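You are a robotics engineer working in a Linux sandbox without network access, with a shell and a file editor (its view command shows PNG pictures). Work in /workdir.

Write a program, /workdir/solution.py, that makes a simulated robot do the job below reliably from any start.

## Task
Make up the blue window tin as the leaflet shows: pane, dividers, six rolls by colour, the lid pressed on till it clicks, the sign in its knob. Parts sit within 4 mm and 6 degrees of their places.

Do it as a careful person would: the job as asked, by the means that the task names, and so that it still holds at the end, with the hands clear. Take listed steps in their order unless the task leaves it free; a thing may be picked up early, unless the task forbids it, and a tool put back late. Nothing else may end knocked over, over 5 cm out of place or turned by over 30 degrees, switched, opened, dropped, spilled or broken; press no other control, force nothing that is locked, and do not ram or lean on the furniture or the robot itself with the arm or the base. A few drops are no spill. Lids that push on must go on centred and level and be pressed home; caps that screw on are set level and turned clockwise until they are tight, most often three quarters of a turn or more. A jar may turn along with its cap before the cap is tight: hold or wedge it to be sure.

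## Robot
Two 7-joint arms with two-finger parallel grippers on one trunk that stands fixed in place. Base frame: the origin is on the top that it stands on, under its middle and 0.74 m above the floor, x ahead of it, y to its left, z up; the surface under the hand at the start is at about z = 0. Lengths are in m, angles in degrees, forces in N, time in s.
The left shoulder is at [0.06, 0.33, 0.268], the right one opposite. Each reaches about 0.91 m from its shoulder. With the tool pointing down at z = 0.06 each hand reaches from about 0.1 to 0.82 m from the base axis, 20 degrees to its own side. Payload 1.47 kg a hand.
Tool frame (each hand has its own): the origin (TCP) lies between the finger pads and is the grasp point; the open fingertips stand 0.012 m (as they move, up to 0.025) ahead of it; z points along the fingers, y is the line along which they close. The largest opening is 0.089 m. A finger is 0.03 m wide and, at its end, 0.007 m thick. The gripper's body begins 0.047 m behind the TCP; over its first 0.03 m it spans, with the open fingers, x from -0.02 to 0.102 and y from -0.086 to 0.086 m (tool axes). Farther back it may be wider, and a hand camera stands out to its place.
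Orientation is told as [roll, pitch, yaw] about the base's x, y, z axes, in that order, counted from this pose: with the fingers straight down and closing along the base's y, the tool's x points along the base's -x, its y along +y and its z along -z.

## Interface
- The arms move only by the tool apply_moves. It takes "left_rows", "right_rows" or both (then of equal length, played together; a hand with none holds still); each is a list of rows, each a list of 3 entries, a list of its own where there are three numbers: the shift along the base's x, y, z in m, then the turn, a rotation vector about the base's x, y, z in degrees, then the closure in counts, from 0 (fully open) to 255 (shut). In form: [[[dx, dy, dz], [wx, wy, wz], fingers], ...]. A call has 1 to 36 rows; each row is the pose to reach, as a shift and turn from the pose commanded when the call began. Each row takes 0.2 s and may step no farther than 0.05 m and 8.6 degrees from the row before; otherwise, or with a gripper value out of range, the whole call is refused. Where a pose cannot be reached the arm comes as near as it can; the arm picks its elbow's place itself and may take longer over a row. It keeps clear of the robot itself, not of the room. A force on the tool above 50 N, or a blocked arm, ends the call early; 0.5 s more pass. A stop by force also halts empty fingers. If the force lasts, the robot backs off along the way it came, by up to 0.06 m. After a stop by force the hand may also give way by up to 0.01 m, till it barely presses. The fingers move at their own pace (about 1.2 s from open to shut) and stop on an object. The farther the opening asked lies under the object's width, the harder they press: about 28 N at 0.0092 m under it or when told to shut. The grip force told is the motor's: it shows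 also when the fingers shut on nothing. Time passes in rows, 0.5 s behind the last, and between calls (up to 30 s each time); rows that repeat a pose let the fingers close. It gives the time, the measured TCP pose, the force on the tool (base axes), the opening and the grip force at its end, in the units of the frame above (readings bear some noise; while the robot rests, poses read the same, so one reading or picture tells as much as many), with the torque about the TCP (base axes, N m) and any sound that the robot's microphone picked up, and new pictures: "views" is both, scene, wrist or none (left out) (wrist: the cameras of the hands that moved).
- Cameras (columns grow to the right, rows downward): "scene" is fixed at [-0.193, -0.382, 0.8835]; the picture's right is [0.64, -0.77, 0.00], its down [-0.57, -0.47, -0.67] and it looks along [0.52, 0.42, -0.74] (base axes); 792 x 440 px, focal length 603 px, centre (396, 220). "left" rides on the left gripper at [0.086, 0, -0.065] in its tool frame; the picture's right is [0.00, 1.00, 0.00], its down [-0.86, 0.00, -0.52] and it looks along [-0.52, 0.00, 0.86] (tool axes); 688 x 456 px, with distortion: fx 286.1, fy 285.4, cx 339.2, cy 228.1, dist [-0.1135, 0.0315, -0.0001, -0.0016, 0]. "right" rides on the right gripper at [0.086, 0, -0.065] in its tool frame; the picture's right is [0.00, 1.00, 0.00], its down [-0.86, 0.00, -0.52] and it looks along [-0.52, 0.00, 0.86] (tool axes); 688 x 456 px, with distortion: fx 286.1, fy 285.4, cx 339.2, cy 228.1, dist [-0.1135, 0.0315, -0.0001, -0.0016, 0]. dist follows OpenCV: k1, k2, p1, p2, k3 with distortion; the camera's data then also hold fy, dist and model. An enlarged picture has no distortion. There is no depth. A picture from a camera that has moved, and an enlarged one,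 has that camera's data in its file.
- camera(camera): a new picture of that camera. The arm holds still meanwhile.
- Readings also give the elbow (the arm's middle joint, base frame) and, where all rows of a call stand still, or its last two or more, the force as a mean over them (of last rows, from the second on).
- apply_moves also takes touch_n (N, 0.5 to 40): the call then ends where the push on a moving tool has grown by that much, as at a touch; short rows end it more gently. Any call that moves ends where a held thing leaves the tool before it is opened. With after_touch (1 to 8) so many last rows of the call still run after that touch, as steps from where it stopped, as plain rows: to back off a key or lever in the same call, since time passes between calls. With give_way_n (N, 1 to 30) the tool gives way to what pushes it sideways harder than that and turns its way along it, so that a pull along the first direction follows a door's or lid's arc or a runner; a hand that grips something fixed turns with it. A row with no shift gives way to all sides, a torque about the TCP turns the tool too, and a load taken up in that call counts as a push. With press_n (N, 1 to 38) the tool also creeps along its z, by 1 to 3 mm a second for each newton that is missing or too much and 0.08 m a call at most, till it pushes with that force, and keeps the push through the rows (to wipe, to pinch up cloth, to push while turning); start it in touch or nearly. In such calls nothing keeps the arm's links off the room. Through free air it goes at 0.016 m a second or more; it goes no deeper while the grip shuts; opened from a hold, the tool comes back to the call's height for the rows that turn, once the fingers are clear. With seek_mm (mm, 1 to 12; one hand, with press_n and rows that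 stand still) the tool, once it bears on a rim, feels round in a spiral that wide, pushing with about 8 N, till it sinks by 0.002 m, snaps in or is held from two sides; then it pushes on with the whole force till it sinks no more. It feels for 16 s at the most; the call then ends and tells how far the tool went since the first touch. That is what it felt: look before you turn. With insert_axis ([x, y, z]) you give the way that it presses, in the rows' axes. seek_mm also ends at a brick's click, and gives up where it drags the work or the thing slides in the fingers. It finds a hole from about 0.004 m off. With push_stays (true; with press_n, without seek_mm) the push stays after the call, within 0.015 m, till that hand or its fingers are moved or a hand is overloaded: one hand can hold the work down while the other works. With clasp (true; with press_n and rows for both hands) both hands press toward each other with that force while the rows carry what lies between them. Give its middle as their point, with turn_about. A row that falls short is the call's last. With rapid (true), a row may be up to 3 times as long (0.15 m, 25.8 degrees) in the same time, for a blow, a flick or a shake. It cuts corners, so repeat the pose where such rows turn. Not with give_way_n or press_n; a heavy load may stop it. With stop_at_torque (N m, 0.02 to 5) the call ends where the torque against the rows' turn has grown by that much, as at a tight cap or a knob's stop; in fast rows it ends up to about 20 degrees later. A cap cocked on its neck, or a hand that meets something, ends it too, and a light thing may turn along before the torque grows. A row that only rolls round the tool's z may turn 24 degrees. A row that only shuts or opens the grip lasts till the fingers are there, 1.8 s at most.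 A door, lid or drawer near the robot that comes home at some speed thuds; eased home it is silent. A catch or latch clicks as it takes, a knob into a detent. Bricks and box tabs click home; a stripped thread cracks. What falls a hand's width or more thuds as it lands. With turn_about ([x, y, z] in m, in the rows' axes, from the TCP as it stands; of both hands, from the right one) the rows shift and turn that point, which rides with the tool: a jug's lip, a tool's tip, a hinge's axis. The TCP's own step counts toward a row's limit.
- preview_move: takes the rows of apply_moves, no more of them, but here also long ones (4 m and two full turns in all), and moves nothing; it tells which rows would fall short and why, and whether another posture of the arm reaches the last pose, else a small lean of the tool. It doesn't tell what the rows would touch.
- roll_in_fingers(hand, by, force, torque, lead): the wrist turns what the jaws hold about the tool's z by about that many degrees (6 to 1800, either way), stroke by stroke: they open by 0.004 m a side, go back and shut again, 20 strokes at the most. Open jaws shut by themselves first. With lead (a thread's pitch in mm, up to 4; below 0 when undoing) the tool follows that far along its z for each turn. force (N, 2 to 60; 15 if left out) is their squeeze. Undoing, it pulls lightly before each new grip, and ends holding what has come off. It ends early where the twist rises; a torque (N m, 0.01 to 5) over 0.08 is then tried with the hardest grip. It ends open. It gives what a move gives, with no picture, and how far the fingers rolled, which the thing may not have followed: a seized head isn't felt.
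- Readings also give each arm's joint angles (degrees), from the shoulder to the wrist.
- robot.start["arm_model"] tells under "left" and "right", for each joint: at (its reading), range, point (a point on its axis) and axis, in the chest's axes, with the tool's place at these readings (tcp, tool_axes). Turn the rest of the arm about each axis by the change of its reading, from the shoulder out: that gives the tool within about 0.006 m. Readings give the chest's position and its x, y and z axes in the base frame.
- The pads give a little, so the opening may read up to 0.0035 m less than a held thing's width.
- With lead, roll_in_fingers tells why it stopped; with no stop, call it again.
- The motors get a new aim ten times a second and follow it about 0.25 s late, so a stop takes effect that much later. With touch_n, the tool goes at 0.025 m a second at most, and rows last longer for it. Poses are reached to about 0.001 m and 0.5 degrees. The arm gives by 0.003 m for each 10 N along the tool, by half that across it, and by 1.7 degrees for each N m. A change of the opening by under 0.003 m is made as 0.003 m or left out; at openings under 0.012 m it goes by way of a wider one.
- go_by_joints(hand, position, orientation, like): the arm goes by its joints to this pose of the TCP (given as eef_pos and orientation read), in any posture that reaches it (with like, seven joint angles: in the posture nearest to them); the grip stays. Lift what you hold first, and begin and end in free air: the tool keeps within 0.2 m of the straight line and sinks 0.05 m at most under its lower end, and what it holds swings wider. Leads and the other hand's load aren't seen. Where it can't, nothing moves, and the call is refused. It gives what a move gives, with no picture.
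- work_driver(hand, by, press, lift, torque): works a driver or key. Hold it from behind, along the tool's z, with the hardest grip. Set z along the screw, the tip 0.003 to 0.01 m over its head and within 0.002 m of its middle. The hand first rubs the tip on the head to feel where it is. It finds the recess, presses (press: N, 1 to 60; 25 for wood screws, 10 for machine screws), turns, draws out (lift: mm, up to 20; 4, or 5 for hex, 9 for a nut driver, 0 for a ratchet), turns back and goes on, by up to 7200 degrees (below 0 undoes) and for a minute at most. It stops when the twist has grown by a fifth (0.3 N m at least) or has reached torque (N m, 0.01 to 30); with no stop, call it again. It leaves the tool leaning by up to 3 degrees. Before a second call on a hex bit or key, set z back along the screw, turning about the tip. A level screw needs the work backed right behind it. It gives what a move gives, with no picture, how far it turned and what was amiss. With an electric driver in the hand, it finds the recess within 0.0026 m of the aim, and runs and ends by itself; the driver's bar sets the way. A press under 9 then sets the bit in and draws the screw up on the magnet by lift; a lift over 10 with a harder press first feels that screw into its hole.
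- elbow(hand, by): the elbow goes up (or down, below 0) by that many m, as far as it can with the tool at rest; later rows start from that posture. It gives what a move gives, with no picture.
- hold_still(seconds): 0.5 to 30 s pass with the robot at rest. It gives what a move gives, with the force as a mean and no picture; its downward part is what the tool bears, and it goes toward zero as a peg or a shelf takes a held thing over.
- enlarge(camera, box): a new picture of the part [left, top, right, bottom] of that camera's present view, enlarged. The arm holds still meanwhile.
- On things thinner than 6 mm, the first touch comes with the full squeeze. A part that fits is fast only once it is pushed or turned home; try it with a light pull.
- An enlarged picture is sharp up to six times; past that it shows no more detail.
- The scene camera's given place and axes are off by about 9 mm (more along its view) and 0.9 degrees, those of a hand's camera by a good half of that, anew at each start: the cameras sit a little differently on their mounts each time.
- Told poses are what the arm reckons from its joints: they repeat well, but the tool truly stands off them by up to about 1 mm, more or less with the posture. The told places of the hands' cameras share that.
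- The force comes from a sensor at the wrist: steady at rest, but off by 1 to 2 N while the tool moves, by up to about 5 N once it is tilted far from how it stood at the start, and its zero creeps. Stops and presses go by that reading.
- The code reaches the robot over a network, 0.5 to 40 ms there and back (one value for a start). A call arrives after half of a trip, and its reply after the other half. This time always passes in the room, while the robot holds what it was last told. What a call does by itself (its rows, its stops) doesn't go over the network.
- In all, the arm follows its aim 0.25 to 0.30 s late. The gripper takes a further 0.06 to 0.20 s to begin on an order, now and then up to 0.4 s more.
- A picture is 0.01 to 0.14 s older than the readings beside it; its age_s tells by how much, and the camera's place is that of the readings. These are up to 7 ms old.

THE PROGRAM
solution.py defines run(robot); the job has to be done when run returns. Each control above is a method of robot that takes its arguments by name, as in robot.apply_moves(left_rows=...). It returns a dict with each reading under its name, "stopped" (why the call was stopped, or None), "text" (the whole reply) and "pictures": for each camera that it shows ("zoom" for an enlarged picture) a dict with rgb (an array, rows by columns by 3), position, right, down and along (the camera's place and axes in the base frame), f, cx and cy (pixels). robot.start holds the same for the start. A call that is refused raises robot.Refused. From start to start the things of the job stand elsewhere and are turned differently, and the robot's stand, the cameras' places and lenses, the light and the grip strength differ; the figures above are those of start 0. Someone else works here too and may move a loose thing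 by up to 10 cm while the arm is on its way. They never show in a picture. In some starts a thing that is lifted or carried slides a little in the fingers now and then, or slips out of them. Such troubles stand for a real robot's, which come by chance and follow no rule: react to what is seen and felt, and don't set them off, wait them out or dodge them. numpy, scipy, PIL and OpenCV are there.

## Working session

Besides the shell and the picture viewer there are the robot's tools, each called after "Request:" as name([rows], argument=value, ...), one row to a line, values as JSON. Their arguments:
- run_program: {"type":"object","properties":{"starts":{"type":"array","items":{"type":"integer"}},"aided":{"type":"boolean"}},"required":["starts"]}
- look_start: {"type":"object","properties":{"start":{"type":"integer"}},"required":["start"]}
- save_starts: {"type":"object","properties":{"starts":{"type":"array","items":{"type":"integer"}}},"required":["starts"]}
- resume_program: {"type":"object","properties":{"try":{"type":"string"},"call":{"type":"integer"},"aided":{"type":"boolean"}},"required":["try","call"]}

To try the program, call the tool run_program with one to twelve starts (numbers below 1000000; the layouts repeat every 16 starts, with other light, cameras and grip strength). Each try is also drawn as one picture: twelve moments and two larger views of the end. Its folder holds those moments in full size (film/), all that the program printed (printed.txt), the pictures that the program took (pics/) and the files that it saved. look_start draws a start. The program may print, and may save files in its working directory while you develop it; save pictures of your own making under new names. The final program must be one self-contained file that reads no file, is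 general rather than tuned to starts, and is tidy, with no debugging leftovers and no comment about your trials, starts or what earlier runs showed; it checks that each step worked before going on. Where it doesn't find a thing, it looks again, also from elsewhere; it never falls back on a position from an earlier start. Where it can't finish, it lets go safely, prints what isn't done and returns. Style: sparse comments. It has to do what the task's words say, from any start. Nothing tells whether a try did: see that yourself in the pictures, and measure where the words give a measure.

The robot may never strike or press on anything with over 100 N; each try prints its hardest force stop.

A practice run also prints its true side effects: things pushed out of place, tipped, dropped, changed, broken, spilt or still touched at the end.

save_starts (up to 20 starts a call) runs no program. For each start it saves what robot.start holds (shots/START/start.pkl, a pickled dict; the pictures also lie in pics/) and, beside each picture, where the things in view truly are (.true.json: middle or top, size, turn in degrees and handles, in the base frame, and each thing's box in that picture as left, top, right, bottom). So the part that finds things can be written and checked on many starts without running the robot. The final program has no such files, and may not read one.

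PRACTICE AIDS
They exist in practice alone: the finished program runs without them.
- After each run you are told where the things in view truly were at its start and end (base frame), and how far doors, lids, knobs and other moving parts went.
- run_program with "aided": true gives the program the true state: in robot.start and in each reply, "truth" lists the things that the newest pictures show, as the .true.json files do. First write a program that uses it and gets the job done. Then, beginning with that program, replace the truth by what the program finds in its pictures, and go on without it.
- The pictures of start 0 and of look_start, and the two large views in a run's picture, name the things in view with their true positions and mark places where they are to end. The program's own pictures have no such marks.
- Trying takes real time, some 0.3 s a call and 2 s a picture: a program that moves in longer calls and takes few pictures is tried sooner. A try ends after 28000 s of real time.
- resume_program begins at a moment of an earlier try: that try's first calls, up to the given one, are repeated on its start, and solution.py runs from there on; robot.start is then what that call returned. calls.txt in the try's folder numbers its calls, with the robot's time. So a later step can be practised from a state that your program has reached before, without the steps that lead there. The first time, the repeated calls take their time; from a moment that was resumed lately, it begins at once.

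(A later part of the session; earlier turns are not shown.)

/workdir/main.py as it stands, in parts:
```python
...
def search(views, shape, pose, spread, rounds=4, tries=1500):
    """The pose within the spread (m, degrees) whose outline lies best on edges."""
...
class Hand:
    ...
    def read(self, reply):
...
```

```bash
cd /workdir && python3 - <<'E'
import glob,re
for f in sorted(glob.glob('runs/02[02]*/log.txt')):
    L=open(f).read().split('\n'); o=[]
    for i,l in enumerate(L):
        if re.search('check:.*roll',l) and 'check:' not in L[i+1] and any('lower' in x for x in L[max(0,i-8):i]):
            k=max(n for n in range(i) if ' review #' in L[n]); p=max(n for n in range(i) if ' pick:' in L[n])
            m=re.search(r'\] \[(\S+) (\S+) ',l); t=re.search(r'tilt (\d+)',L[p]).group(1)
            o.append('%s%s(%s,%s)'%(L[k].split()[3][0],'H' if any('hand_over' in x for x in L[p:i]) else 't'+t if t!='0' else '',m.group(1),m.group(2)))
    print(f[14:17],*o)
E
grep -h "check:sign" runs/02[02]*/log.txt | cut -c22-140
```

```text
214 r(0.2,-0.6) r(-0.6,-0.4) r(0.0,0.2) r(-0.2,0.4) r(0.0,-0.5) r(-1.0,-0.1)
215 r(0.4,0.5) r(-1.1,1.0) r(-0.7,0.4) r(-0.9,0.7) lH(0.1,0.1) r(0.6,-0.2) rt15(0.6,-0.5) rt25(0.3,0.5)
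217 rt15(-0.0,-0.3) r(0.1,0.1) r(-1.0,-1.5) r(-1.2,-0.0) r(-0.5,-0.8) r(-0.6,-0.3)
218 r(1.5,0.1) r(1.4,-0.2) lH(1.6,0.1) lH(1.2,0.8) r(-2.5,-1.0) r(1.5,0.3) l(0.5,-0.4) l(-0.0,0.1) r(0.1,0.7) rt25(-0.9,-1.0) lH(1.2,-1.3)
326 r(0.5,1.4) r(-0.5,0.7) r(0.8,-0.4) r(-0.3,-0.2) r(0.8,-0.6) r(0.8,-0.4)
327 r(0.2,0.2) r(-0.7,0.1) r(0.0,0.0) r(-0.1,0.0) lH(-0.9,-0.2) r(0.8,-0.4) rt15(0.8,-0.3) rt25(-0.1,1.3)
328 r(-0.1,0.0) r(-0.2,-0.0) lH(-0.0,0.1) lt15(0.1,0.5) lt15(-0.8,0.1) r(-0.1,-0.3) r(-0.5,-0.2) r(-0.3,-1.2) r(-0.4,-0.8)
329 rt15(-1.2,0.7) r(0.2,0.3) r(0.3,-0.2) r(-0.6,-0.6) r(0.6,-0.2) r(-0.2,-0.7)
330
331 r(-0.3,-0.3) r(-0.1,-0.0) lH(4.3,0.8) lt15(0.1,1.8) lt15(0.0,1.4) r(-0.2,0.5) r(-1.1,-0.6) r(0.2,-0.5) r(0.3,-0.2)
332 r(0.7,-0.5) r(0.5,-0.6) lH(2.8,-0.7) lt15(0.7,1.1) lt15(0.9,1.0) r(-0.4,-0.7) r(-0.6,-0.6) lH(0.0,0.1) r(-1.4,-1.8) r(-0.9,-0.4)
333 r(0.1,1.3) r(-0.2,1.3) lH(3.3,0.5) lt15(0.5,1.2) lt15(0.6,1.2) r(0.8,-0.1) r(0.2,-0.6) r(2.0,-0.4) r(1.1,-1.8)
4 True [0.99] [0.5 -0.4 -1.2][-0.5 -0.1 -0.7] vs truth [0.3 -0.2 -1.3] tilt 0
4 True [0.98] [-0.0 -0.9 -1.7][-0.4 0.3 0.2] vs truth [-0.1 -0.8 -1.7] tilt 0
4 False [0.96] [-4.1 -0.7 -0.6][-0.6 -0.0 -0.4] vs truth [0.7 -0.5 -0.6] tilt 0
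2 True [0.95] [-0.1 -0.8 -0.8][-0.6 -0.1 -0.1] vs truth [0.1 -1.0 -0.8] tilt 0
4 True [1.0, 1.0] [0.9 -0.3 -1.3][-0.1 -0.2 0.5] vs truth [1.4 0.9 -1.3] tilt 0
9 True [1.0, 1.0] [-0.8 -0.5 -0.9][3.3 -0.2 -0.1] vs truth [-0.5 0.9 -0.9] tilt 4
3 True [1.0, 1.0] [0.7 0.2 -1.2][0.3 -0.2 -0.1] vs truth [0.3 -0.1 -1.2] tilt 0
7 True [1.0, 1.0] [0.3 -0.4 -1.0][-0.1 -0.1 0.2] vs truth [0.9 -0.8 -1.0] tilt 0
6 True [1.0, 1.0] [-0.8 0.2 -0.8][0.2 0.0 0.1] vs truth [-0.3 0.7 -0.8] tilt 0
2 True [1.0, 1.0] [0.8 0.4 -0.9][0.6 0.1 -0.3] vs truth [0.3 -0.0 -0.9] tilt 0
8 True [0.98, 0.98] [0.1 -0.2 -0.5][0.4 -0.3 -0.4] vs truth [0.8 -0.5 -0.5] tilt 0
1 True [0.98, 0.98] [-0.6 0.3 -1.0][-0.1 -0.2 0.0] vs truth [0.3 0.5 -1.0] tilt 0
```

```bash
cd /workdir && ls && wc -l main.py && sed -n 1,330p main.py
```

```text
build.py
cal1.npy
data.py
dev.py
devtail.py
dropbuild.sh
droptail.py
ed.py
fit1.npy
geo.py
lib0.py
log.txt
main.py
main_v1.py
main_v2.py
main_v3.py
main_v4.py
mont.py
moved.py
o0.txt
o1.txt
off.py
p1_vision.py
pic.py
pics
proto.py
proto2.py
proto3.py
runs
see.py
shots
solution.py
start0
sumlog.py
t1.py
t10.py
t11.py
t12.py
t13.py
t14.py
t15.py
t16.py
t17.py
t18.py
t19.py
t2.py
t20.py
t21.py
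t22.py
t23.py
t24.py
t25.py
t26.py
t27.py
t28.py
t29.py
t3.py
t30.py
t31.py
t4.py
t5.py
t6.py
t7.py
t8.py
t9.py
v
verify.py
1360 main.py
"""Makes up the blue window tin: pane, dividers, six rolls, lid and sign."""
from collections import namedtuple
from contextlib import suppress
from functools import lru_cache
from itertools import product

import cv2
import numpy as np
from scipy.optimize import linear_sum_assignment
from scipy.spatial.distance import cdist
from scipy.spatial.transform import Rotation

UP = np.array([0.0, 0.0, 1.0])
MM = 0.001
OPEN = 0.089
FLOOR = 0.004
CARRY = 0.24


def frame(x=0.0, y=0.0, z=0.0, roll=0.0, pitch=0.0, yaw=0.0):
    pose = np.eye(4)
    pose[:3, :3] = Rotation.from_euler("xyz", [roll, pitch, yaw], degrees=True).as_matrix()
    pose[:3, 3] = x, y, z
    return pose


def apply(pose, points):
    return np.asarray(points) @ pose[:3, :3].T + pose[:3, 3]


def unit(v):
    return v / (np.linalg.norm(v, axis=-1, keepdims=True) + 1e-12)


def heading(pose):
    return np.degrees(np.arctan2(pose[1, 0], pose[0, 0]))


def apart(a, b):
    return np.linalg.norm(a[:2, 3] - b[:2, 3])


def tilt_of(pose):
    return np.degrees(np.arccos(np.clip(pose[2, 2], -1, 1)))


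def turn_between(a, b):
    return Rotation.from_matrix(b[:3, :3] @ a[:3, :3].T).as_rotvec(degrees=True)


def levelled(pose):
    return frame(*pose[:3, 3], yaw=heading(pose))


def at_height(pose, z):
    return frame(z=z - pose[2, 3]) @ pose


def upward(axis):
    """The most upward direction square to the axis."""
    return unit(UP - axis[2] * axis)


def axes_at(point, x, z):
    pose = frame(*point)
    pose[:3, :3] = np.transpose([x, np.cross(z, x), z])
    return pose


inverse = np.linalg.inv
DOWN = frame(pitch=180)

# Weights of log red, green and blue that are higher on a thing than beside it.
BLUE = (-1.0, 0.0, 1.0)
BRIGHT = (0.33, 0.33, 0.33)
DARK = (-0.33, -0.33, -0.33)
TAN = (0.8, 0.2, -0.5)
TAN_ON_YELLOW = (2.5, -2.0, -0.3)
YELLOW = (0.3, 1.0, -0.7)
YELLOW_ON_TAN = (-1.0, 1.6, -0.6)
GLASS = (-3.0, 1.7, 1.5)
PINK = (0.6, -1.0, 0.4)
GREEN = (-0.5, 1.0, -0.5)
TINTS = {"white": BRIGHT, "pink": PINK, "green": GREEN}


class Boxes:
    """A thing made of boxes, each (x0, x1, y0, y1, z0, z1) in mm."""

    def __init__(self, boxes, tint, step=7, bevel=0.0, above=-np.inf):
        self.tint, self.bevel = tint, bevel * MM
        boxes = np.array(boxes, float).reshape(-1, 3, 2) * MM
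        self.low, self.high = boxes.min(2), boxes.max(2)
        samples, axes = [], np.eye(3)
        for low, high in zip(self.low, self.high):
            for k, s, t in product(range(3), (-1, 1), (-1, 1)):
                if high[k] > low[k]:
                    a, b = s * axes[k - 1], t * axes[k - 2]
                    count = max(3, round((high[k] - low[k]) / (step * MM)))
                    for u in np.arange(1, count + 1) / (count + 1):
                        point = low + (high - low) * ((a + b > 0) + u * axes[k])
                        samples.append((point, axes[k], a, b))
        self.samples = np.array([s for s in samples if s[0][2] > above * MM]).transpose(1, 0, 2)

    def outline(self, eye):
        """Points of the silhouette, with its direction and the way out of it."""
        points, along, a, b = self.samples
        sight = eye - points
        out = unit(np.cross(along, sight))
        out *= np.sign((out * (a + b)).sum(1))[:, None]
        ray = (points + 0.5 * MM * out - eye)[:, None] + 1e-12
        t = np.stack([(self.low - eye) / ray, (self.high - eye) / ray])
        backed = (t.min(0).max(2) <= t.max(0).min(2)).any(1)
        keep = ((a * sight).sum(1) * (b * sight).sum(1) < 0) & ~backed
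        points = points - self.bevel * np.minimum((out * a).sum(1), (out * b).sum(1))[:, None] * out
        return points[keep], along[keep], out[keep]

    def distance(self, points):
        d = np.maximum(self.low - points[:, None], points[:, None] - self.high)
        return (np.linalg.norm(np.maximum(d, 0), axis=2) + np.minimum(d.max(2), 0)).min(1)


class Cylinder:
    """A cracker roll about its middle, with its axis along z. The crackers show inside a clear film."""
    radius, half, film = 0.0235, 0.0472, 0.0016
    ring = np.array([(np.cos(a), np.sin(a), 0) for a in np.arange(40) * np.pi / 20])

    def __init__(self, tint):
        self.tint = tint

    def outline(self, eye):
        facing, parts = self.ring @ eye > self.radius, []
        for side in (-1, 1):
            on_end = side * eye[2] > self.half
            rim = self.ring[facing != on_end]
            parts.append((self.radius * rim + side * self.half * UP, np.cross(UP, rim), rim if on_end else side * UP + 0 * rim))
            if np.linalg.norm(eye[:2]) > 2 * self.radius:
                a = np.arctan2(eye[1], eye[0]) + side * np.arccos(self.radius / np.linalg.norm(eye[:2]))
                out = np.tile([np.cos(a), np.sin(a), 0], (20, 1))
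                parts.append((self.radius * out + np.linspace(-0.045, 0.045, 20)[:, None] * UP, UP + 0 * out, out))
        return map(np.concatenate, zip(*parts))

    def distance(self, points):
        d = np.stack([np.hypot(points[:, 0], points[:, 1]) - self.radius, abs(points[:, 2]) - self.half], 1)
        return np.linalg.norm(np.maximum(d, 0), axis=1) + np.minimum(d.max(1), 0) - self.film


class RollEnd(Cylinder):
    """The rim and the hole of a roll's upper end."""

    def outline(self, eye):
        out = np.r_[self.ring, self.ring[::2]]
        radius = np.repeat([0.0243, 0.0082], [40, 20])[:, None]
        return radius * out + 0.0468 * UP, np.cross(UP, out), out


def face(length, width, z, tint, step=7):
    return Boxes([(-length / 2, length / 2, -width / 2, width / 2, z, z)], tint, step)


def mirrored(*boxes):
    return [(side * x0, side * x1, *rest) for x0, x1, *rest in boxes for side in (-1, 1)]


WALLS = [(-111.5, 111.5, 73.5, 76.5, 0, 90), (-114.7, 114.7, 76.5, 79.7, 74.5, 78),
         *mirrored((108.5, 111.5, -76.5, 76.5, 0, 90), (111.5, 114.7, -76.5, 76.5, 74.5, 78),
                   (77.3, 111.5, -76.5, -73.5, 0, 90), (78, 92, -73.5, -65.7, 0, 86))]
TIN = Boxes([(-111.5, 111.5, -76.5, 76.5, 0, 20), *WALLS], BLUE, bevel=0.9)
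CLOSED_TIN = Boxes([(-111.5, 111.5, -76.5, 76.5, 0, 80), (-115, 115, -80, 80, 78.5, 110)], BLUE, bevel=0.9)
ROLL_END = RollEnd(None)


def fingertips(width):
    return 0.025 - 0.013 * (width / 0.089) ** 2.3


def finger(width, side):
    """Points on the hull of one finger and its links, in the tool frame; the first six are on its end."""
    tip = fingertips(width)
    knots = np.array([(-0.077, 0.02, 0.045), (-0.047, 0.02, 0.042), (-0.02, 0.016, 0.018), (tip - 0.01, 0.015, 0.013), (tip, 0.015, 0.007)])
    levels = np.transpose([np.interp(np.linspace(tip, -0.077, 11), knots[:, 0], values) for values in knots.T])
    return np.array([(x, side * (width / 2 + y), z) for z, half, thick in levels for x in (-half, 0, half) for y in (0, thick)])


class View:
    """One picture. The mount is its camera's error (m, degrees), shared with the hand that refines it."""

    def __init__(self, picture, mount, tool, width):
        self.picture, self.mount, self.cache = picture, mount, {}
        self.told = np.eye(4)
        self.told[:3, :3] = Rotation.from_matrix(np.array([picture[k] for k in ("right", "down", "along")]).T).as_matrix()
        self.told[:3, 3] = picture["position"]
        self.log = np.log(picture["rgb"].astype(np.float32) + 15)
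        self.free = np.ones(self.log.shape[:2], np.uint8)
        for side in (-1, 1):
            hull = finger(width, side)
            hull = apply(tool, hull[hull[:, 2] > -0.05])
            hull = cv2.convexHull(self.project(hull).clip(-5000, 5000).astype(np.int32))
            cv2.fillConvexPoly(self.free, hull, 0)
        self.free[[0, 1, -2, -1]] = self.free[:, [0, 1, -2, -1]] = 0

    def camera(self, change=0):
        return self.told @ frame(*(self.mount + change))

    def project(self, points, change=0):
        p = self.picture
        v = apply(inverse(self.camera(change)), points)
        depth = np.maximum(v[..., 2], 0.5 * np.hypot(v[..., 0], v[..., 1]) + 1e-6)
        x, y = v[..., 0] / depth, v[..., 1] / depth
        k1, k2, p1, p2, k3 = p.get("dist", np.zeros(5))
        r = x * x + y * y
        x, y = x * k + 2 * p1 * x * y + p2 * (r + 2 * x * x), y * k + p1 * (r + 2 * y * y) + 2 * p2 * x * y
        return np.stack([p["cx"] + p["f"] * x, p["cy"] + p.get("fy", p["f"]) * y], -1).astype(np.float32) - 0.5

    def sees(self, uv):
        return sample(self.free, uv, cv2.INTER_NEAREST, cv2.BORDER_CONSTANT) > 0

    def edges(self, tint, blur):
        key = tint, round(float(blur) * 2) / 2
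        if key not in self.cache:
            self.cache = {old: field for old, field in self.cache.items() if old[0] == tint}
            self.cache[key] = edge_field(self.log, tint, max(key[1], 0.8))
        return self.cache[key]

    def outline(self, shape, pose):
        """The shape's visible outline: its points, their pixels and the normals in the picture."""
        points, along, out = shape.outline((inverse(pose) @ self.camera())[:3, 3])
        uv, ahead, outside = self.project(apply(pose, [points, points + MM * along, points + MM * out]))
        normal = unit(ahead - uv)[:, ::-1] * np.float32([1, -1])
        normal *= np.sign((normal * (outside - uv)).sum(1))[:, None]
        seen = self.sees(uv)
        return points[seen], uv[seen], normal[seen]

    def flow(self, points, pose, with_mount=False):
        """How the pixels shift with the pose's six values (and with the mount's)."""
        steps = np.diag([MM, MM, MM, 0.3, 0.3, 0.3])
        moved = [self.project(apply(pose @ frame(*s), points)) for s in steps]
        if with_mount:
            moved += [self.project(apply(pose, points), s) for s in steps]
        size = np.resize(steps.sum(0), len(moved))
        return (np.array(moved) - self.project(apply(pose, points))) / size[:, None, None]


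def sample(image, uv, mode=cv2.INTER_LINEAR, border=cv2.BORDER_REPLICATE):
    if not uv.size:
        return np.zeros(uv.shape[:-1] + image.shape[2:], image.dtype)
    grid = uv.astype(np.float32).reshape(-1, uv.shape[-2], 2)
    return cv2.remap(image, grid, None, mode, borderMode=border).reshape(uv.shape[:-1] + image.shape[2:])


def edge_field(log, tint, blur, knee=0.12):
    """Edge vectors of length below one: downhill in the tint, or at doubled angles if there is none."""
    weights = np.float32([tint] if tint else [BRIGHT, BLUE, PINK])
    smooth = cv2.GaussianBlur(log @ weights.T, (0, 0), blur).reshape(*log.shape[:2], -1)
    dy, dx = np.gradient(smooth, axis=(0, 1))
    g = -(dx + 1j * dy) * np.float32(2.5 * np.hypot(blur, 1))
    g = g[..., 0] / (abs(g[..., 0]) + 2 * knee) if tint else (g * g).sum(2) / ((abs(g) ** 2).sum(2) + knee ** 2)
    return np.dstack([g.real, g.imag]).astype(np.float32)


def directions(normal, tint):
    x, y = normal.T
    return normal if tint else np.stack([x * x - y * y, 2 * x * y], 1)


def search(views, shape, pose, spread, rounds=4, tries=1500):
    """The pose within the spread (m, degrees) whose outline lies best on edges."""
    spread, random = np.array(spread, float), np.random.default_rng(0)
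    for _ in range(rounds):
        steps = random.uniform(-1, 1, (tries, 6)) * spread
        steps[0], score = 0, np.zeros(tries)
        for view in views:
            points, uv, normal = view.outline(shape, pose)
            if len(points):
                shift = np.tensordot(steps, view.flow(points, pose), 1)
                field = view.edges(shape.tint, min(np.abs(shift[:50]).mean() / 4, 3))
                found = sample(field, uv + shift, cv2.INTER_NEAREST, cv2.BORDER_CONSTANT)
                score += found.reshape(tries, -1) @ directions(normal, shape.tint).ravel()
        pose = pose @ frame(*steps[score.argmax()])
        spread = spread * 0.45
    return pose


def match(view, shape, pose, window):
    """For each point of the outline: the offset of the edge nearby, in pixels, and its strength."""
    points, uv, normal = view.outline(shape, pose)
    offsets = np.arange(-window - 1, window + 1.1, 0.5)
    line = uv[:, None] + offsets[:, None] * normal[:, None]
    profile = (sample(view.edges(shape.tint, 1), line) * directions(normal, shape.tint)[:, None]).sum(2) * view.sees(line)
    peak = (profile[:, 1:-1] > profile[:, :-2]) & (profile[:, 1:-1] >= profile[:, 2:])
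    best = (peak * profile[:, 1:-1] * np.exp(-0.5 * (offsets[1:-1] / window) ** 2)).argmax(1)
    rows = np.arange(len(points))
    a, b, c = (profile[rows, best + k] for k in range(3))
    offset = offsets[best + 1] + 0.25 * (a - c) / np.minimum(a - 2 * b + c, -1e-6) * peak[rows, best]
    return points, normal, offset, np.maximum(b, 0) * peak[rows, best]


def refine(views, shape, pose, spread, windows=(4, 3, 2, 2), mount=None):
    """Least squares on the outline's edges; given the views' mount, that is refined as well."""
    scale = np.array(spread, float) if mount is None else np.r_[spread, [5 * MM] * 3, [0.6] * 3]
    for window in windows:
        slopes, offsets, strengths = [], [], []
        for view in views:
            points, normal, offset, strength = match(view, shape, pose, window)
            slopes.append((view.flow(points, pose, mount is not None) * normal).sum(2).T * scale)
            offsets.append(offset)
            strengths.append(strength)
        slope, offset, strength = map(np.concatenate, (slopes, offsets, strengths))
        prior = np.zeros(len(scale)) if mount is None else np.r_[np.zeros(6), mount / scale[6:]]
        step = np.zeros(len(scale))
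        for width in np.geomspace(window, window / 3, 5):
            weighted = slope.T * strength ** 2 / (1 + ((offset - slope @ step) / width) ** 2) ** 2
            step = np.linalg.solve(weighted @ slope + 2 * np.eye(len(scale)), weighted @ offset - 2 * prior)
        pose = pose @ frame(*(step * scale)[:6])
        if mount is not None:
            mount += (step * scale)[6:]
    return pose


def support(views, shape, pose, window=2):
    """The share of the visible outline that lies on edges."""
    hits = []
    for view in views:
        _, _, offset, strength = match(view, shape, pose, window)
        hits += list(np.clip(strength / 0.4, 0, 1) * (abs(offset) < 0.75 * window))
    return sum(hits) / max(len(hits), 20)


def fit(views, shape, pose, spread):
```

```bash
cd /workdir && sed -n 330,760p main.py
```

```text
def fit(views, shape, pose, spread):
    pose = refine(views, shape, search(views, shape, pose, spread), spread)
    return pose, support(views, shape, pose)


CELL = 0.003
GRID = np.stack(np.meshgrid(np.arange(0.03, 0.69, CELL), np.arange(-0.69, 0.75, CELL), 0), -1)[:, :, 0]


def edges_from_above(views, level, tint, blur):
    """The mean edge field of the views, laid on the grid at that height."""
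    field, seen = 0, 0
    for view in views:
        uv = view.project(GRID + level * UP)
        free = cv2.erode(view.sees(uv).astype(np.float32), np.ones((5, 5)))[..., None]
        field += edge_field(sample(cv2.blur(view.log, (2, 2)), uv), tint, blur) * free
        seen += free
    return field / np.maximum(seen, 2)


def sweep(views, shape, rest, level, turns, count, avoid=(), blur=1.5, near=None):
    """Likely places on the table of a shape in that resting pose, by its outline at one level; best first."""
    points, _, out = shape.outline(apply(inverse(rest), 10 * UP))
    points, out = apply(rest, points), out @ rest[:3, :3].T
    points, out = (a[abs(points[:, 2] - level) < 0.03] for a in (points, out))
    field = edges_from_above(views, level, shape.tint, blur)
    reach = int(np.linalg.norm(points[:, :2], axis=1).max() / CELL) + 2
    scores = []
    for turn in turns:
        kernel = np.zeros((2 * reach + 1, 2 * reach + 1, 2), np.float32)
        columns, rows = (np.round(apply(frame(yaw=turn), points)[:, :2] / CELL).astype(int) + reach).T
        np.add.at(kernel, (rows, columns), directions(unit(apply(frame(yaw=turn), out)[:, :2]), shape.tint) / len(points))
        scores.append(sum(cv2.filter2D(field[..., k], -1, kernel[..., k], borderType=cv2.BORDER_CONSTANT) for k in (0, 1)))
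    best, score, found = np.argmax(scores, 0), np.max(scores, 0), []
    for thing in avoid:
        score[thing.distance(GRID.reshape(-1, 3) + 0.02 * UP).reshape(score.shape) < 0.018] = -1
    if near is not None:
        score *= np.clip(1.5 - np.linalg.norm(GRID[..., :2] - near[:2, 3], axis=2) / 0.2, 0.3, 1)
    for _ in range(count):
        at = np.unravel_index(score.argmax(), score.shape)
        found.append(frame(*GRID[at], yaw=turns[best[at]]) @ rest)
        score[np.linalg.norm(GRID - GRID[at], axis=2) < 0.035] = -1
    return found


def best_fit(views, shape, guesses, spread):
    return max((fit(views, shape, pose, spread) for pose in guesses), key=lambda found: found[1], default=(None, 0))


def colour_of(views, pose):
    ring, values = Cylinder.ring[::4], []
    for view in views:
        eye = (inverse(pose) @ view.camera())[:3, 3]
        if abs(unit(eye)[2]) > 0.7:
            points = 0.017 * ring + np.sign(eye[2]) * Cylinder.half * UP
        else:
            points = Cylinder.radius * unit(eye * [1, 1, 0]) + np.r_[-0.04:-0.015:5j, 0.015:0.04:5j][:, None] * UP
        uv = view.project(apply(pose, points))
        values += list(sample(view.log, uv)[view.sees(uv)] @ GREEN)
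    green = np.median(values or [0])
    return "green" if green > 0.22 else "pink" if green < -0.22 else "white"


def crinkles(view, pose):
    """How rough a roll's end is along its radii: the open end is crinkled, the folded one smooth."""
    points = np.arange(0.005, 0.0215, MM)[:, None, None] * Cylinder.ring + Cylinder.half * UP
    shade = sample(cv2.GaussianBlur(view.log @ np.float32(BRIGHT), (0, 0), 1.5), view.project(apply(pose, points)))
    return np.median(abs(np.diff(shade, axis=0)))


def upside_down(views, plate, pose):
    """Whether a plate's slots or print show at the mirrored places instead of their own."""
    def contrast(view, place):
        rows = plate.marks[:, None] * UP + np.linspace(-0.45, 0.45, 15)[:, None] * [plate.length, 0, 0]
        marks, rows = (sample(view.log, view.project(apply(place, points))) for points in (plate.marks, rows))
        return abs(marks - np.median(rows, 1)).sum()

    return sum(contrast(view, pose @ plate.flip) - contrast(view, pose) for view in views) > 0


class Trouble(Exception):
    """A step did not go as it should."""


class Unreachable(Trouble):
    """The arm did not get to a pose."""


class Thing:
    def __init__(self, name, shape, body=None, pose=None):
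        self.name, self.shape, self.body, self.pose = name, shape, body or shape, pose

    def distance(self, points):
        return self.body.distance(apply(inverse(self.pose), points))


Grip = namedtuple("Grip", "width opening squeeze release")
Plan = namedtuple("Plan", "cost hand grip grasp hold")
SLOPES = [frame(), *(frame(**{axis: angle}) for axis in ("roll", "pitch") for angle in (20, -20, 40, -40))]


class Part(Thing):
    """A thing that goes into the tin. Its seat is its pose in the tin's frame."""
    turns, tilts, foot = (0, 180), (0, 15, -15, 25, -25, 35, -35, 45, -45), 0.0
    placed, tries, lying, inverted, lost_at, doubted = False, 0, False, False, None, None

    def set_pose(self, pose, inside=False):
        self.pose = pose

    def measure(self, views):
        return fit(views, self.shape, self.pose, self.spread)

    def lose(self, near):
        self.pose = None
        if self.lost_at is None:
            self.lost_at = near

    def hold(self, tilt=0):
        """The tool's pose in the part's frame, leaning about the line along which the fingers close."""
        tip, sin, cos = fingertips(self.grip.width), np.sin(np.radians(tilt)), np.cos(np.radians(tilt))
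        z = self.top - self.depth + tip * cos + 0.011 * abs(sin)
        return frame(x=(tip - 0.008) * sin, z=z) @ DOWN @ frame(pitch=tilt)


class Plate(Part):
    """A flat part; its origin is the middle of its lower edge. The marks (x, z in mm) tell its top from its foot."""
    grip, depth = Grip(0.003, 0.022, 0.0, 0.016), 0.02

    def __init__(self, name, length, height, tints, seat, marks=()):
        box, (fallen, slotted, seated) = [(-length / 2, length / 2, -1.5, 1.5, 0, height)], tints
        super().__init__(name, Boxes(box, fallen, step=4))
        self.face, self.upper = face(length, height, 0, fallen), Boxes(box, fallen, step=4, above=16)
        self.in_slot = Boxes(box, slotted, step=4, above=16)
        self.stub = Boxes([(-12, 12, -1.5, 1.5, 0, height)], slotted, step=2, above=height - 1)
        self.edge = Boxes(box, seated, step=4, above=height - 1)
        self.length, self.top, self.size, self.seat = length * MM, height * MM, length / 2 * MM + 0.02, seat
        self.marks = np.array([(x, 0, z) for x, z in marks]).reshape(-1, 3) * MM
        self.centre, self.flip = self.top / 2 * UP, frame(z=self.top, roll=180)
        self.core = np.array(list(product(np.linspace(-0.5, 0.5, 5) * self.length, [0], (0, self.top / 2, self.top))))

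    def set_pose(self, pose, inside=False):
        self.inverted = tilt_of(pose) > 122 and len(self.marks) > 0
        self.pose = pose @ self.flip if tilt_of(pose) > 122 else pose
        self.lying, leaning = tilt_of(self.pose) > 58, tilt_of(pose) > 15
        self.depth = 0.012 if leaning else 0.02
        self.shape = self.edge if inside else self.body if leaning else self.in_slot
        self.spread = [0, 0.003, 0.004, 0, 1.5, 1] if inside else [0.01, 0.005, 0.004, *((8, 3, 5) if leaning else (3, 2, 2))]

    def misfit(self, views, pose):
        """How plainly the upper edge stops short of its ends or runs on past them, as another plate's would."""
        within, beyond = ([support(views, self.stub, pose @ frame(side * (self.length / 2 + x))) for side in (-1, 1)]
                          for x in (-0.017, 0.017))
        return 1.5 * (max(0.35 - min(within), 0) + max(max(beyond) - 0.35, 0))

    def fit_in_slot(self, views, slot):
        pose, score = best_fit(views, self.in_slot, [slot @ frame(x) for x in (-0.025, 0.025)], [0.03, 0.003, 0, 0, 0, 1])
        return pose, score - self.misfit(views, pose)

    def measure(self, views):
        pose, score = super().measure(views)
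        if self.shape is self.in_slot:
            return pose, score - self.misfit(views, pose)
        if self.shape is self.body:
            # Its lower edge may be hidden.
            high = (pose if tilt_of(pose) < 90 else pose @ self.flip) @ frame(z=self.top)
            guesses = [high @ frame(roll=roll) @ frame(z=-self.top) for roll in range(-24, 25, 8)]
            other, other_score = best_fit(views, self.upper, guesses, [0.003, 0.003, 0.003, 4, 1, 1])
            if other_score > support(views, self.upper, guesses[3]) + 0.05:
                pose, score = other, other_score
            self.set_pose(pose @ self.flip if upside_down(views, self, pose) else pose)
            return self.pose, score
        return pose, score

    def guesses(self, places):
        """Poses in which it may have come to rest, each with the shape and the spread to fit."""
        for level in (0.004, 0.04, 0.1):
            for flat, slope in product(places(self.face, frame(z=level), level, range(0, 180, 5)), SLOPES):
                yield self.body, flat @ slope @ frame(roll=90) @ frame(*-self.centre), [0.008, 0.015, 0.008, 12, 3, 10]
        for foot in (0.002, 0.02):
            for pose in places(self.edge, frame(z=foot), foot + self.top, range(0, 180, 2), blur=1, alone=True):
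                yield self.upper, pose, [0.008, 0.008, 0.008, 12, 3, 3]

    def bed(self):
        """The frame of the lying plate's upper face, with x along it."""
        normal = self.pose[:3, 1] * np.sign(self.pose[2, 1])
        return axes_at(apply(self.pose, self.centre) + 0.0015 * normal, self.pose[:3, 0], normal)

    def side_grasps(self):
        """Ways to pinch it by two edges where it lies: a penalty, the grip and the tool's pose."""
        end = self.length / 2 - 0.015
        pinches = [(self.top, turn, shift, pitch) for turn in (0, 180) for shift in {min(end, 0.048), end} for pitch in range(-15, 46, 15)]
        if self.length < OPEN - 0.01:
            pinches += [(self.length, 90, shift, pitch) for shift in (0, -0.012, 0.012) for pitch in range(-60, 61, 15)]
        for (span, turn, shift, pitch), lean, bite, half in product(pinches, (0, -3, 3, -10, 10, -19, 19), (12, 6, 3, 1.5), (0, 180)):
            depth = bite * MM + span / 2 * abs(np.sin(np.radians(lean))) - 0.015 * abs(np.sin(np.radians(pitch)))
            tips = self.bed() @ frame(yaw=turn) @ frame(x=shift, z=-depth, roll=lean) @ frame(pitch=pitch) @ frame(yaw=half) @ DOWN
            wide = min(span + 0.009, OPEN)
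            penalty = 12 / bite + (lean / 12) ** 2 + abs(pitch) / 8 + 40 * abs(shift)
            yield penalty, Grip(span, wide, span - 0.009, wide), tips @ frame(z=-fingertips(span))

    def ways(self):
        """Shifts by which it can be drawn aside."""
        return 0.04 * Cylinder.ring


class Sign(Plate):
    def __init__(self):
        super().__init__("sign", 70, 55, (YELLOW, YELLOW_ON_TAN, YELLOW), frame(z=0.1235), product(range(-20, 21, 2), range(40, 50, 2)))

    def set_pose(self, pose, inside=False):
        super().set_pose(pose)
        if inside:
            self.shape = self.upper

    def guesses(self, places):
        for (shape, pose, spread), turn in product(super().guesses(places), (0, 90)):
            yield shape, pose @ frame(*self.centre, pitch=turn) @ frame(*-self.centre), spread


class Roll(Part):
    grip, depth, core = Grip(0.05, 0.064, 0.04, 0.053), 0.019, np.linspace(-0.03, 0.03, 5)[:, None] * UP
    top, foot, centre, turns = 0.049, 0.049, np.zeros(3), range(0, 360, 20)

    def __init__(self, colour, x, y):
        super().__init__(colour + " roll", ROLL_END, Cylinder(TINTS[colour]))
        self.colour, self.seat = colour, frame(x, y, FLOOR + self.foot, yaw=90)

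    def set_pose(self, pose, inside=False):
        self.pose = pose @ DOWN if pose[2, 2] < 0 else pose
        self.lying, leaning = tilt_of(self.pose) > 45, tilt_of(self.pose) > 8
        self.shape, self.size = (self.body, 0.14) if leaning else (ROLL_END, 0.09)
        self.spread = [0.008, 0.012, 0.012, 10, 6, 0] if leaning else [0.012, 0.012, 0.006, 0, 0, 0]

    def guesses(self, places):
        for level in (0.03, 0.06, 0.09, 0.12):
            for flat, slope in product(places(self.body, frame(z=level, pitch=90), level, range(0, 180, 10)), (0, 25, -25, 50, -50)):
                yield self.body, flat @ frame(pitch=slope), [0.015, 0.008, 0.015, 10, 14, 0]
        for level in (0.102, 0.135, 0.16):
            for pose in places(ROLL_END, frame(z=level - self.top), level, [0], blur=1):
                yield ROLL_END, pose, [0.004, 0.004, 0.012, 0, 0, 0]

    def bed(self):
        """The frame of the lying roll with x along it and z upward."""
        return axes_at(self.pose[:3, 3], self.pose[:3, 2], upward(self.pose[:3, 2]))

    def side_grasps(self):
        for turn, lean in product((0, 180), (0, 12, -12, 24, -24)):
            yield (lean / 15) ** 2, Grip(0.05, 0.06, 0.04, 0.06), self.bed() @ frame(roll=lean) @ frame(z=0.008, yaw=turn) @ DOWN

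    def ways(self):
        return np.outer((-0.016, 0.016), self.bed()[:3, 1])


class Lid(Part):
    grip, depth = Grip(0.024, 0.045, 0.0, 0.04), 0.023
    top, size, seat, clicked = 0.059, 0.15, frame(z=0.0785), False
    spread = [0.008, 0.008, 0.005, 4, 4, 3]

    def __init__(self):
        lid = (-115, 115, -80, 80, 0, 31.5)
        super().__init__("lid", Boxes([lid], BLUE, bevel=0.9), Boxes([lid, (-23, 23, -12, 12, 0, 59)], BLUE))
        self.face, self.core = face(230, 160, 31.5, BLUE), np.array([[0, 0, 0.03]])

    def guesses(self, places):
        for level in (0.04, 0.07, 0.1, 0.12):
            for flat, slope in product(places(self.face, frame(z=level - 0.0315), level, range(0, 180, 4)), SLOPES):
                yield self.shape, flat @ slope, [0.015, 0.015, 0.015, 12, 12, 4]


CAMERA, SIGHT = np.array([0.086, 0, -0.065]), np.array([-0.518, 0, 0.855])
HOUSING = np.array([*product(np.linspace(0.03, 0.103, 6), (-0.025, 0, 0.025), np.linspace(-0.05, -0.11, 6)),
                    *product((-0.04, 0, 0.04), (-0.045, 0, 0.045), np.linspace(-0.09, -0.21, 5))])


@lru_cache
def hand_hull(width):
    return np.r_[finger(width, -1), finger(width, 1), HOUSING]


def viewpoint(point, yaw, distance):
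    tool = frame(yaw=yaw) @ DOWN
    return frame(*(point - apply(tool, CAMERA + distance * SIGHT))) @ tool


class Hand:
    def __init__(self, robot, side):
        self.robot, self.side, self.sign = robot, side, 1 if side == "right" else -1
        model, chest = robot.start["arm_model"][side], np.array(robot.start["chest position"])
        self.zero, self.limits = np.radians(model["at"]), np.radians(model["range"])
        self.points, self.axes = np.array(model["point"]) + chest, unit(np.array(model["axis"]))
        self.home = np.eye(4)
        self.home[:3, :3], self.home[:3, 3] = np.array(model["tool_axes"]).T, np.array(model["tcp"]) + chest
        self.column = np.array([0.06, -0.33 * self.sign])
        self.mount, self.closure, self.failed = np.zeros(6), 0, []
        self.load, self.held, self.origin, self.clicked = None, None, None, False
        self.read(robot.start)
        self.aim = self.pose

    def forward(self, joints):
        chain, points, axes = np.eye(4), [], []
        turns = Rotation.from_rotvec(self.axes * (joints - self.zero)[:, None]).as_matrix()
        for point, axis, turn in zip(self.points, self.axes, turns):
            points.append(apply(chain, point))
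            axes.append(chain[:3, :3] @ axis)
            link = np.eye(4)
            link[:3, :3], link[:3, 3] = turn, point - turn @ point
            chain = chain @ link
        return chain @ self.home, np.array(points), np.array(axes)

    def joints(self, pose):
        """Joint angles for the pose with the elbow up, or None if it is out of reach."""
        x, y = pose[:2, 3] - self.column
        azimuth = np.degrees(np.arctan2(y, x))
        yaw = np.degrees(np.arctan2(-pose[0, 1], pose[1, 1]))
        joints = np.radians([self.sign * azimuth, -20, 0, 130, 0, 75, self.sign * (180 - (yaw - azimuth) % 360)])
        free = [0, 1, 3, 4, 5, 6]
        for _ in range(30):
            tool, points, axes = self.forward(joints)
            error = np.r_[pose[:3, 3] - tool[:3, 3], 0.3 * np.radians(turn_between(tool, pose))]
            if np.linalg.norm(error) < 1e-4:
                joints[6] = (joints[6] + np.pi) % (2 * np.pi) - np.pi
                inside = np.minimum(joints - self.limits[:, 0], self.limits[:, 1] - joints).min() > np.radians(2)
                return np.degrees(joints) if inside else None
            slope = np.c_[np.cross(axes, tool[:3, 3] - points), 0.3 * axes].T[:, free]
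            step = np.linalg.solve(slope.T @ slope + 1e-5 * np.eye(6), slope.T @ error)
            joints[free] += step * min(1, 0.4 / abs(step).max())
        return None

    def crowding(self, pose, width, things, margin):
        """A penalty for too little room between the hand and the robot, the wall, the table or the things."""
        hull = apply(pose, hand_hull(width))
        gaps = [np.linalg.norm(hull[:, :2] - axis, axis=1).min() - radius
                for axis, radius in ((self.column, 0.06), (self.column * [1, -1], 0.145), (0, 0.06))]
        gaps += [0.68 - hull[:, 0].max(), hull[:, 2].min() + 0.012]
        near = [thing.distance(hull).min() for thing in things]
        return sum((max(margin - gap, 0) / 0.006) ** 2 for gap in gaps + near) + 8 * sum(gap < MM for gap in near)

    def cost(self, pose, width, things, margin=0.012):
        """How awkward a pose is: by the room, the joints, the reach and what has failed there before."""
        joints = self.joints(pose)
        if joints is None:
            return np.inf
        failures = sum(apart(pose, bad) < 0.012 and np.linalg.norm(turn_between(pose, bad)) < 6 for bad in self.failed)
        strain = (joints[6] / 130) ** 4 + np.sum((pose[:2, 3] - self.column) ** 2) / 0.25
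        return self.crowding(pose, width, things, margin) + strain + 30 * failures

    def read(self, reply):
        self.pose = frame(*reply[self.side + "_eef_pos"], *reply[self.side + "_orientation"]) @ DOWN
        self.width = reply[self.side + "_width"]
        self.clicked |= any(sound in reply.get("text", "") for sound in ("snap", "click"))
        if self.load and self.width < self.held.squeeze + 0.0012:
            part, self.load, self.aim = self.load, None, self.pose
            part.lose(self.pose)
            raise Trouble(f"the {part.name} is not in the fingers")
        return reply

    def rows(self, rows, **options):
        rows = [[list(map(float, shift)), list(map(float, turn)), self.closure] for shift, turn in rows]
        return self.read(self.robot.apply_moves(**{self.side + "_rows": rows}, **options))

    def stay(self, count, **options):
        return self.rows(np.zeros((count, 2, 3)), **options)

    def grip(self, width):
        closure = float(255 * (1 - width / OPEN))
        if closure != self.closure:
            self.closure = closure
            self.stay(3)

    def take(self, part, grip, origin):
        self.grip(grip.squeeze)
        self.load, self.held, self.origin, self.clicked = part, grip, origin, False
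        self.stay(1)
        if abs(self.width - grip.width) > 0.0045:
            self.load = None
            raise Trouble(f"the {part.name} is askew in the fingers")

    def let_go(self):
        self.load = None
        self.grip(self.held.release)

    def move(self, goal, step=0.03, **options):
        """Goes in a straight line; tells whether something stopped it."""
        for _ in range(2):
            shift, turn = goal[:3, 3] - self.aim[:3, 3], turn_between(self.aim, goal)
            count = int(max(np.linalg.norm(shift) / step, np.linalg.norm(turn) / 6)) + 1
            start = self.aim
            for first in range(0, count, 36):
                rows = np.arange(1, min(count - first, 36) + 1)[:, None, None] / count * np.array([shift, turn])
                stopped = self.rows(rows, **options)["stopped"]
                share = (self.pose - start)[:3, 3] @ shift / (shift @ shift + 1e-9) if stopped else (first + len(rows)) / count
                self.aim = np.eye(4)
                self.aim[:3, :3] = Rotation.from_rotvec(min(share, 1) * turn, degrees=True).as_matrix() @ start[:3, :3]
                self.aim[:3, 3] = start[:3, 3] + share * shift
                if stopped:
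                    return True
            if np.linalg.norm(self.pose[:3, 3] - goal[:3, 3]) < 0.003:
                return False
            self.aim = self.pose
        self.failed.append(goal)
        raise Unreachable(f"the {self.side} hand falls short")

    def rise(self, z):
        if self.pose[2, 3] < z - 0.003:
            self.move(at_height(self.aim, z))

    def travel(self, goal):
        """Goes by the joints, doing any turning well ahead of the arms' columns."""
        joints = self.joints(goal)
        if joints is None:
            raise Unreachable(f"the {self.side} hand cannot reach that far")
        legs = [(goal, joints)]
        if np.linalg.norm(turn_between(self.pose, goal)) > 20:
            for end in (goal, self.pose):
                ahead = frame(x=0.3 - end[0, 3]) @ end
                there, via = self.joints(end), self.joints(ahead)
                if end[0, 3] < 0.27 and there is not None and via is not None and abs(via - there).max() < 90:
                    legs.insert(0, (ahead, via))
        for pose, like in legs:
            angles = Rotation.from_matrix((pose @ DOWN)[:3, :3]).as_euler("xyz", degrees=True)
            try:
                reply = self.robot.go_by_joints(hand=self.side, position=pose[:3, 3].tolist(),
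                                                orientation=angles.tolist(), like=like.tolist())
            except self.robot.Refused:
                self.failed.append(goal)
                raise Unreachable(f"the {self.side} arm has no way there") from None
            stopped = self.read(reply)["stopped"]
            self.aim = self.pose if stopped else pose
            if stopped:
                raise Trouble(stopped)
```

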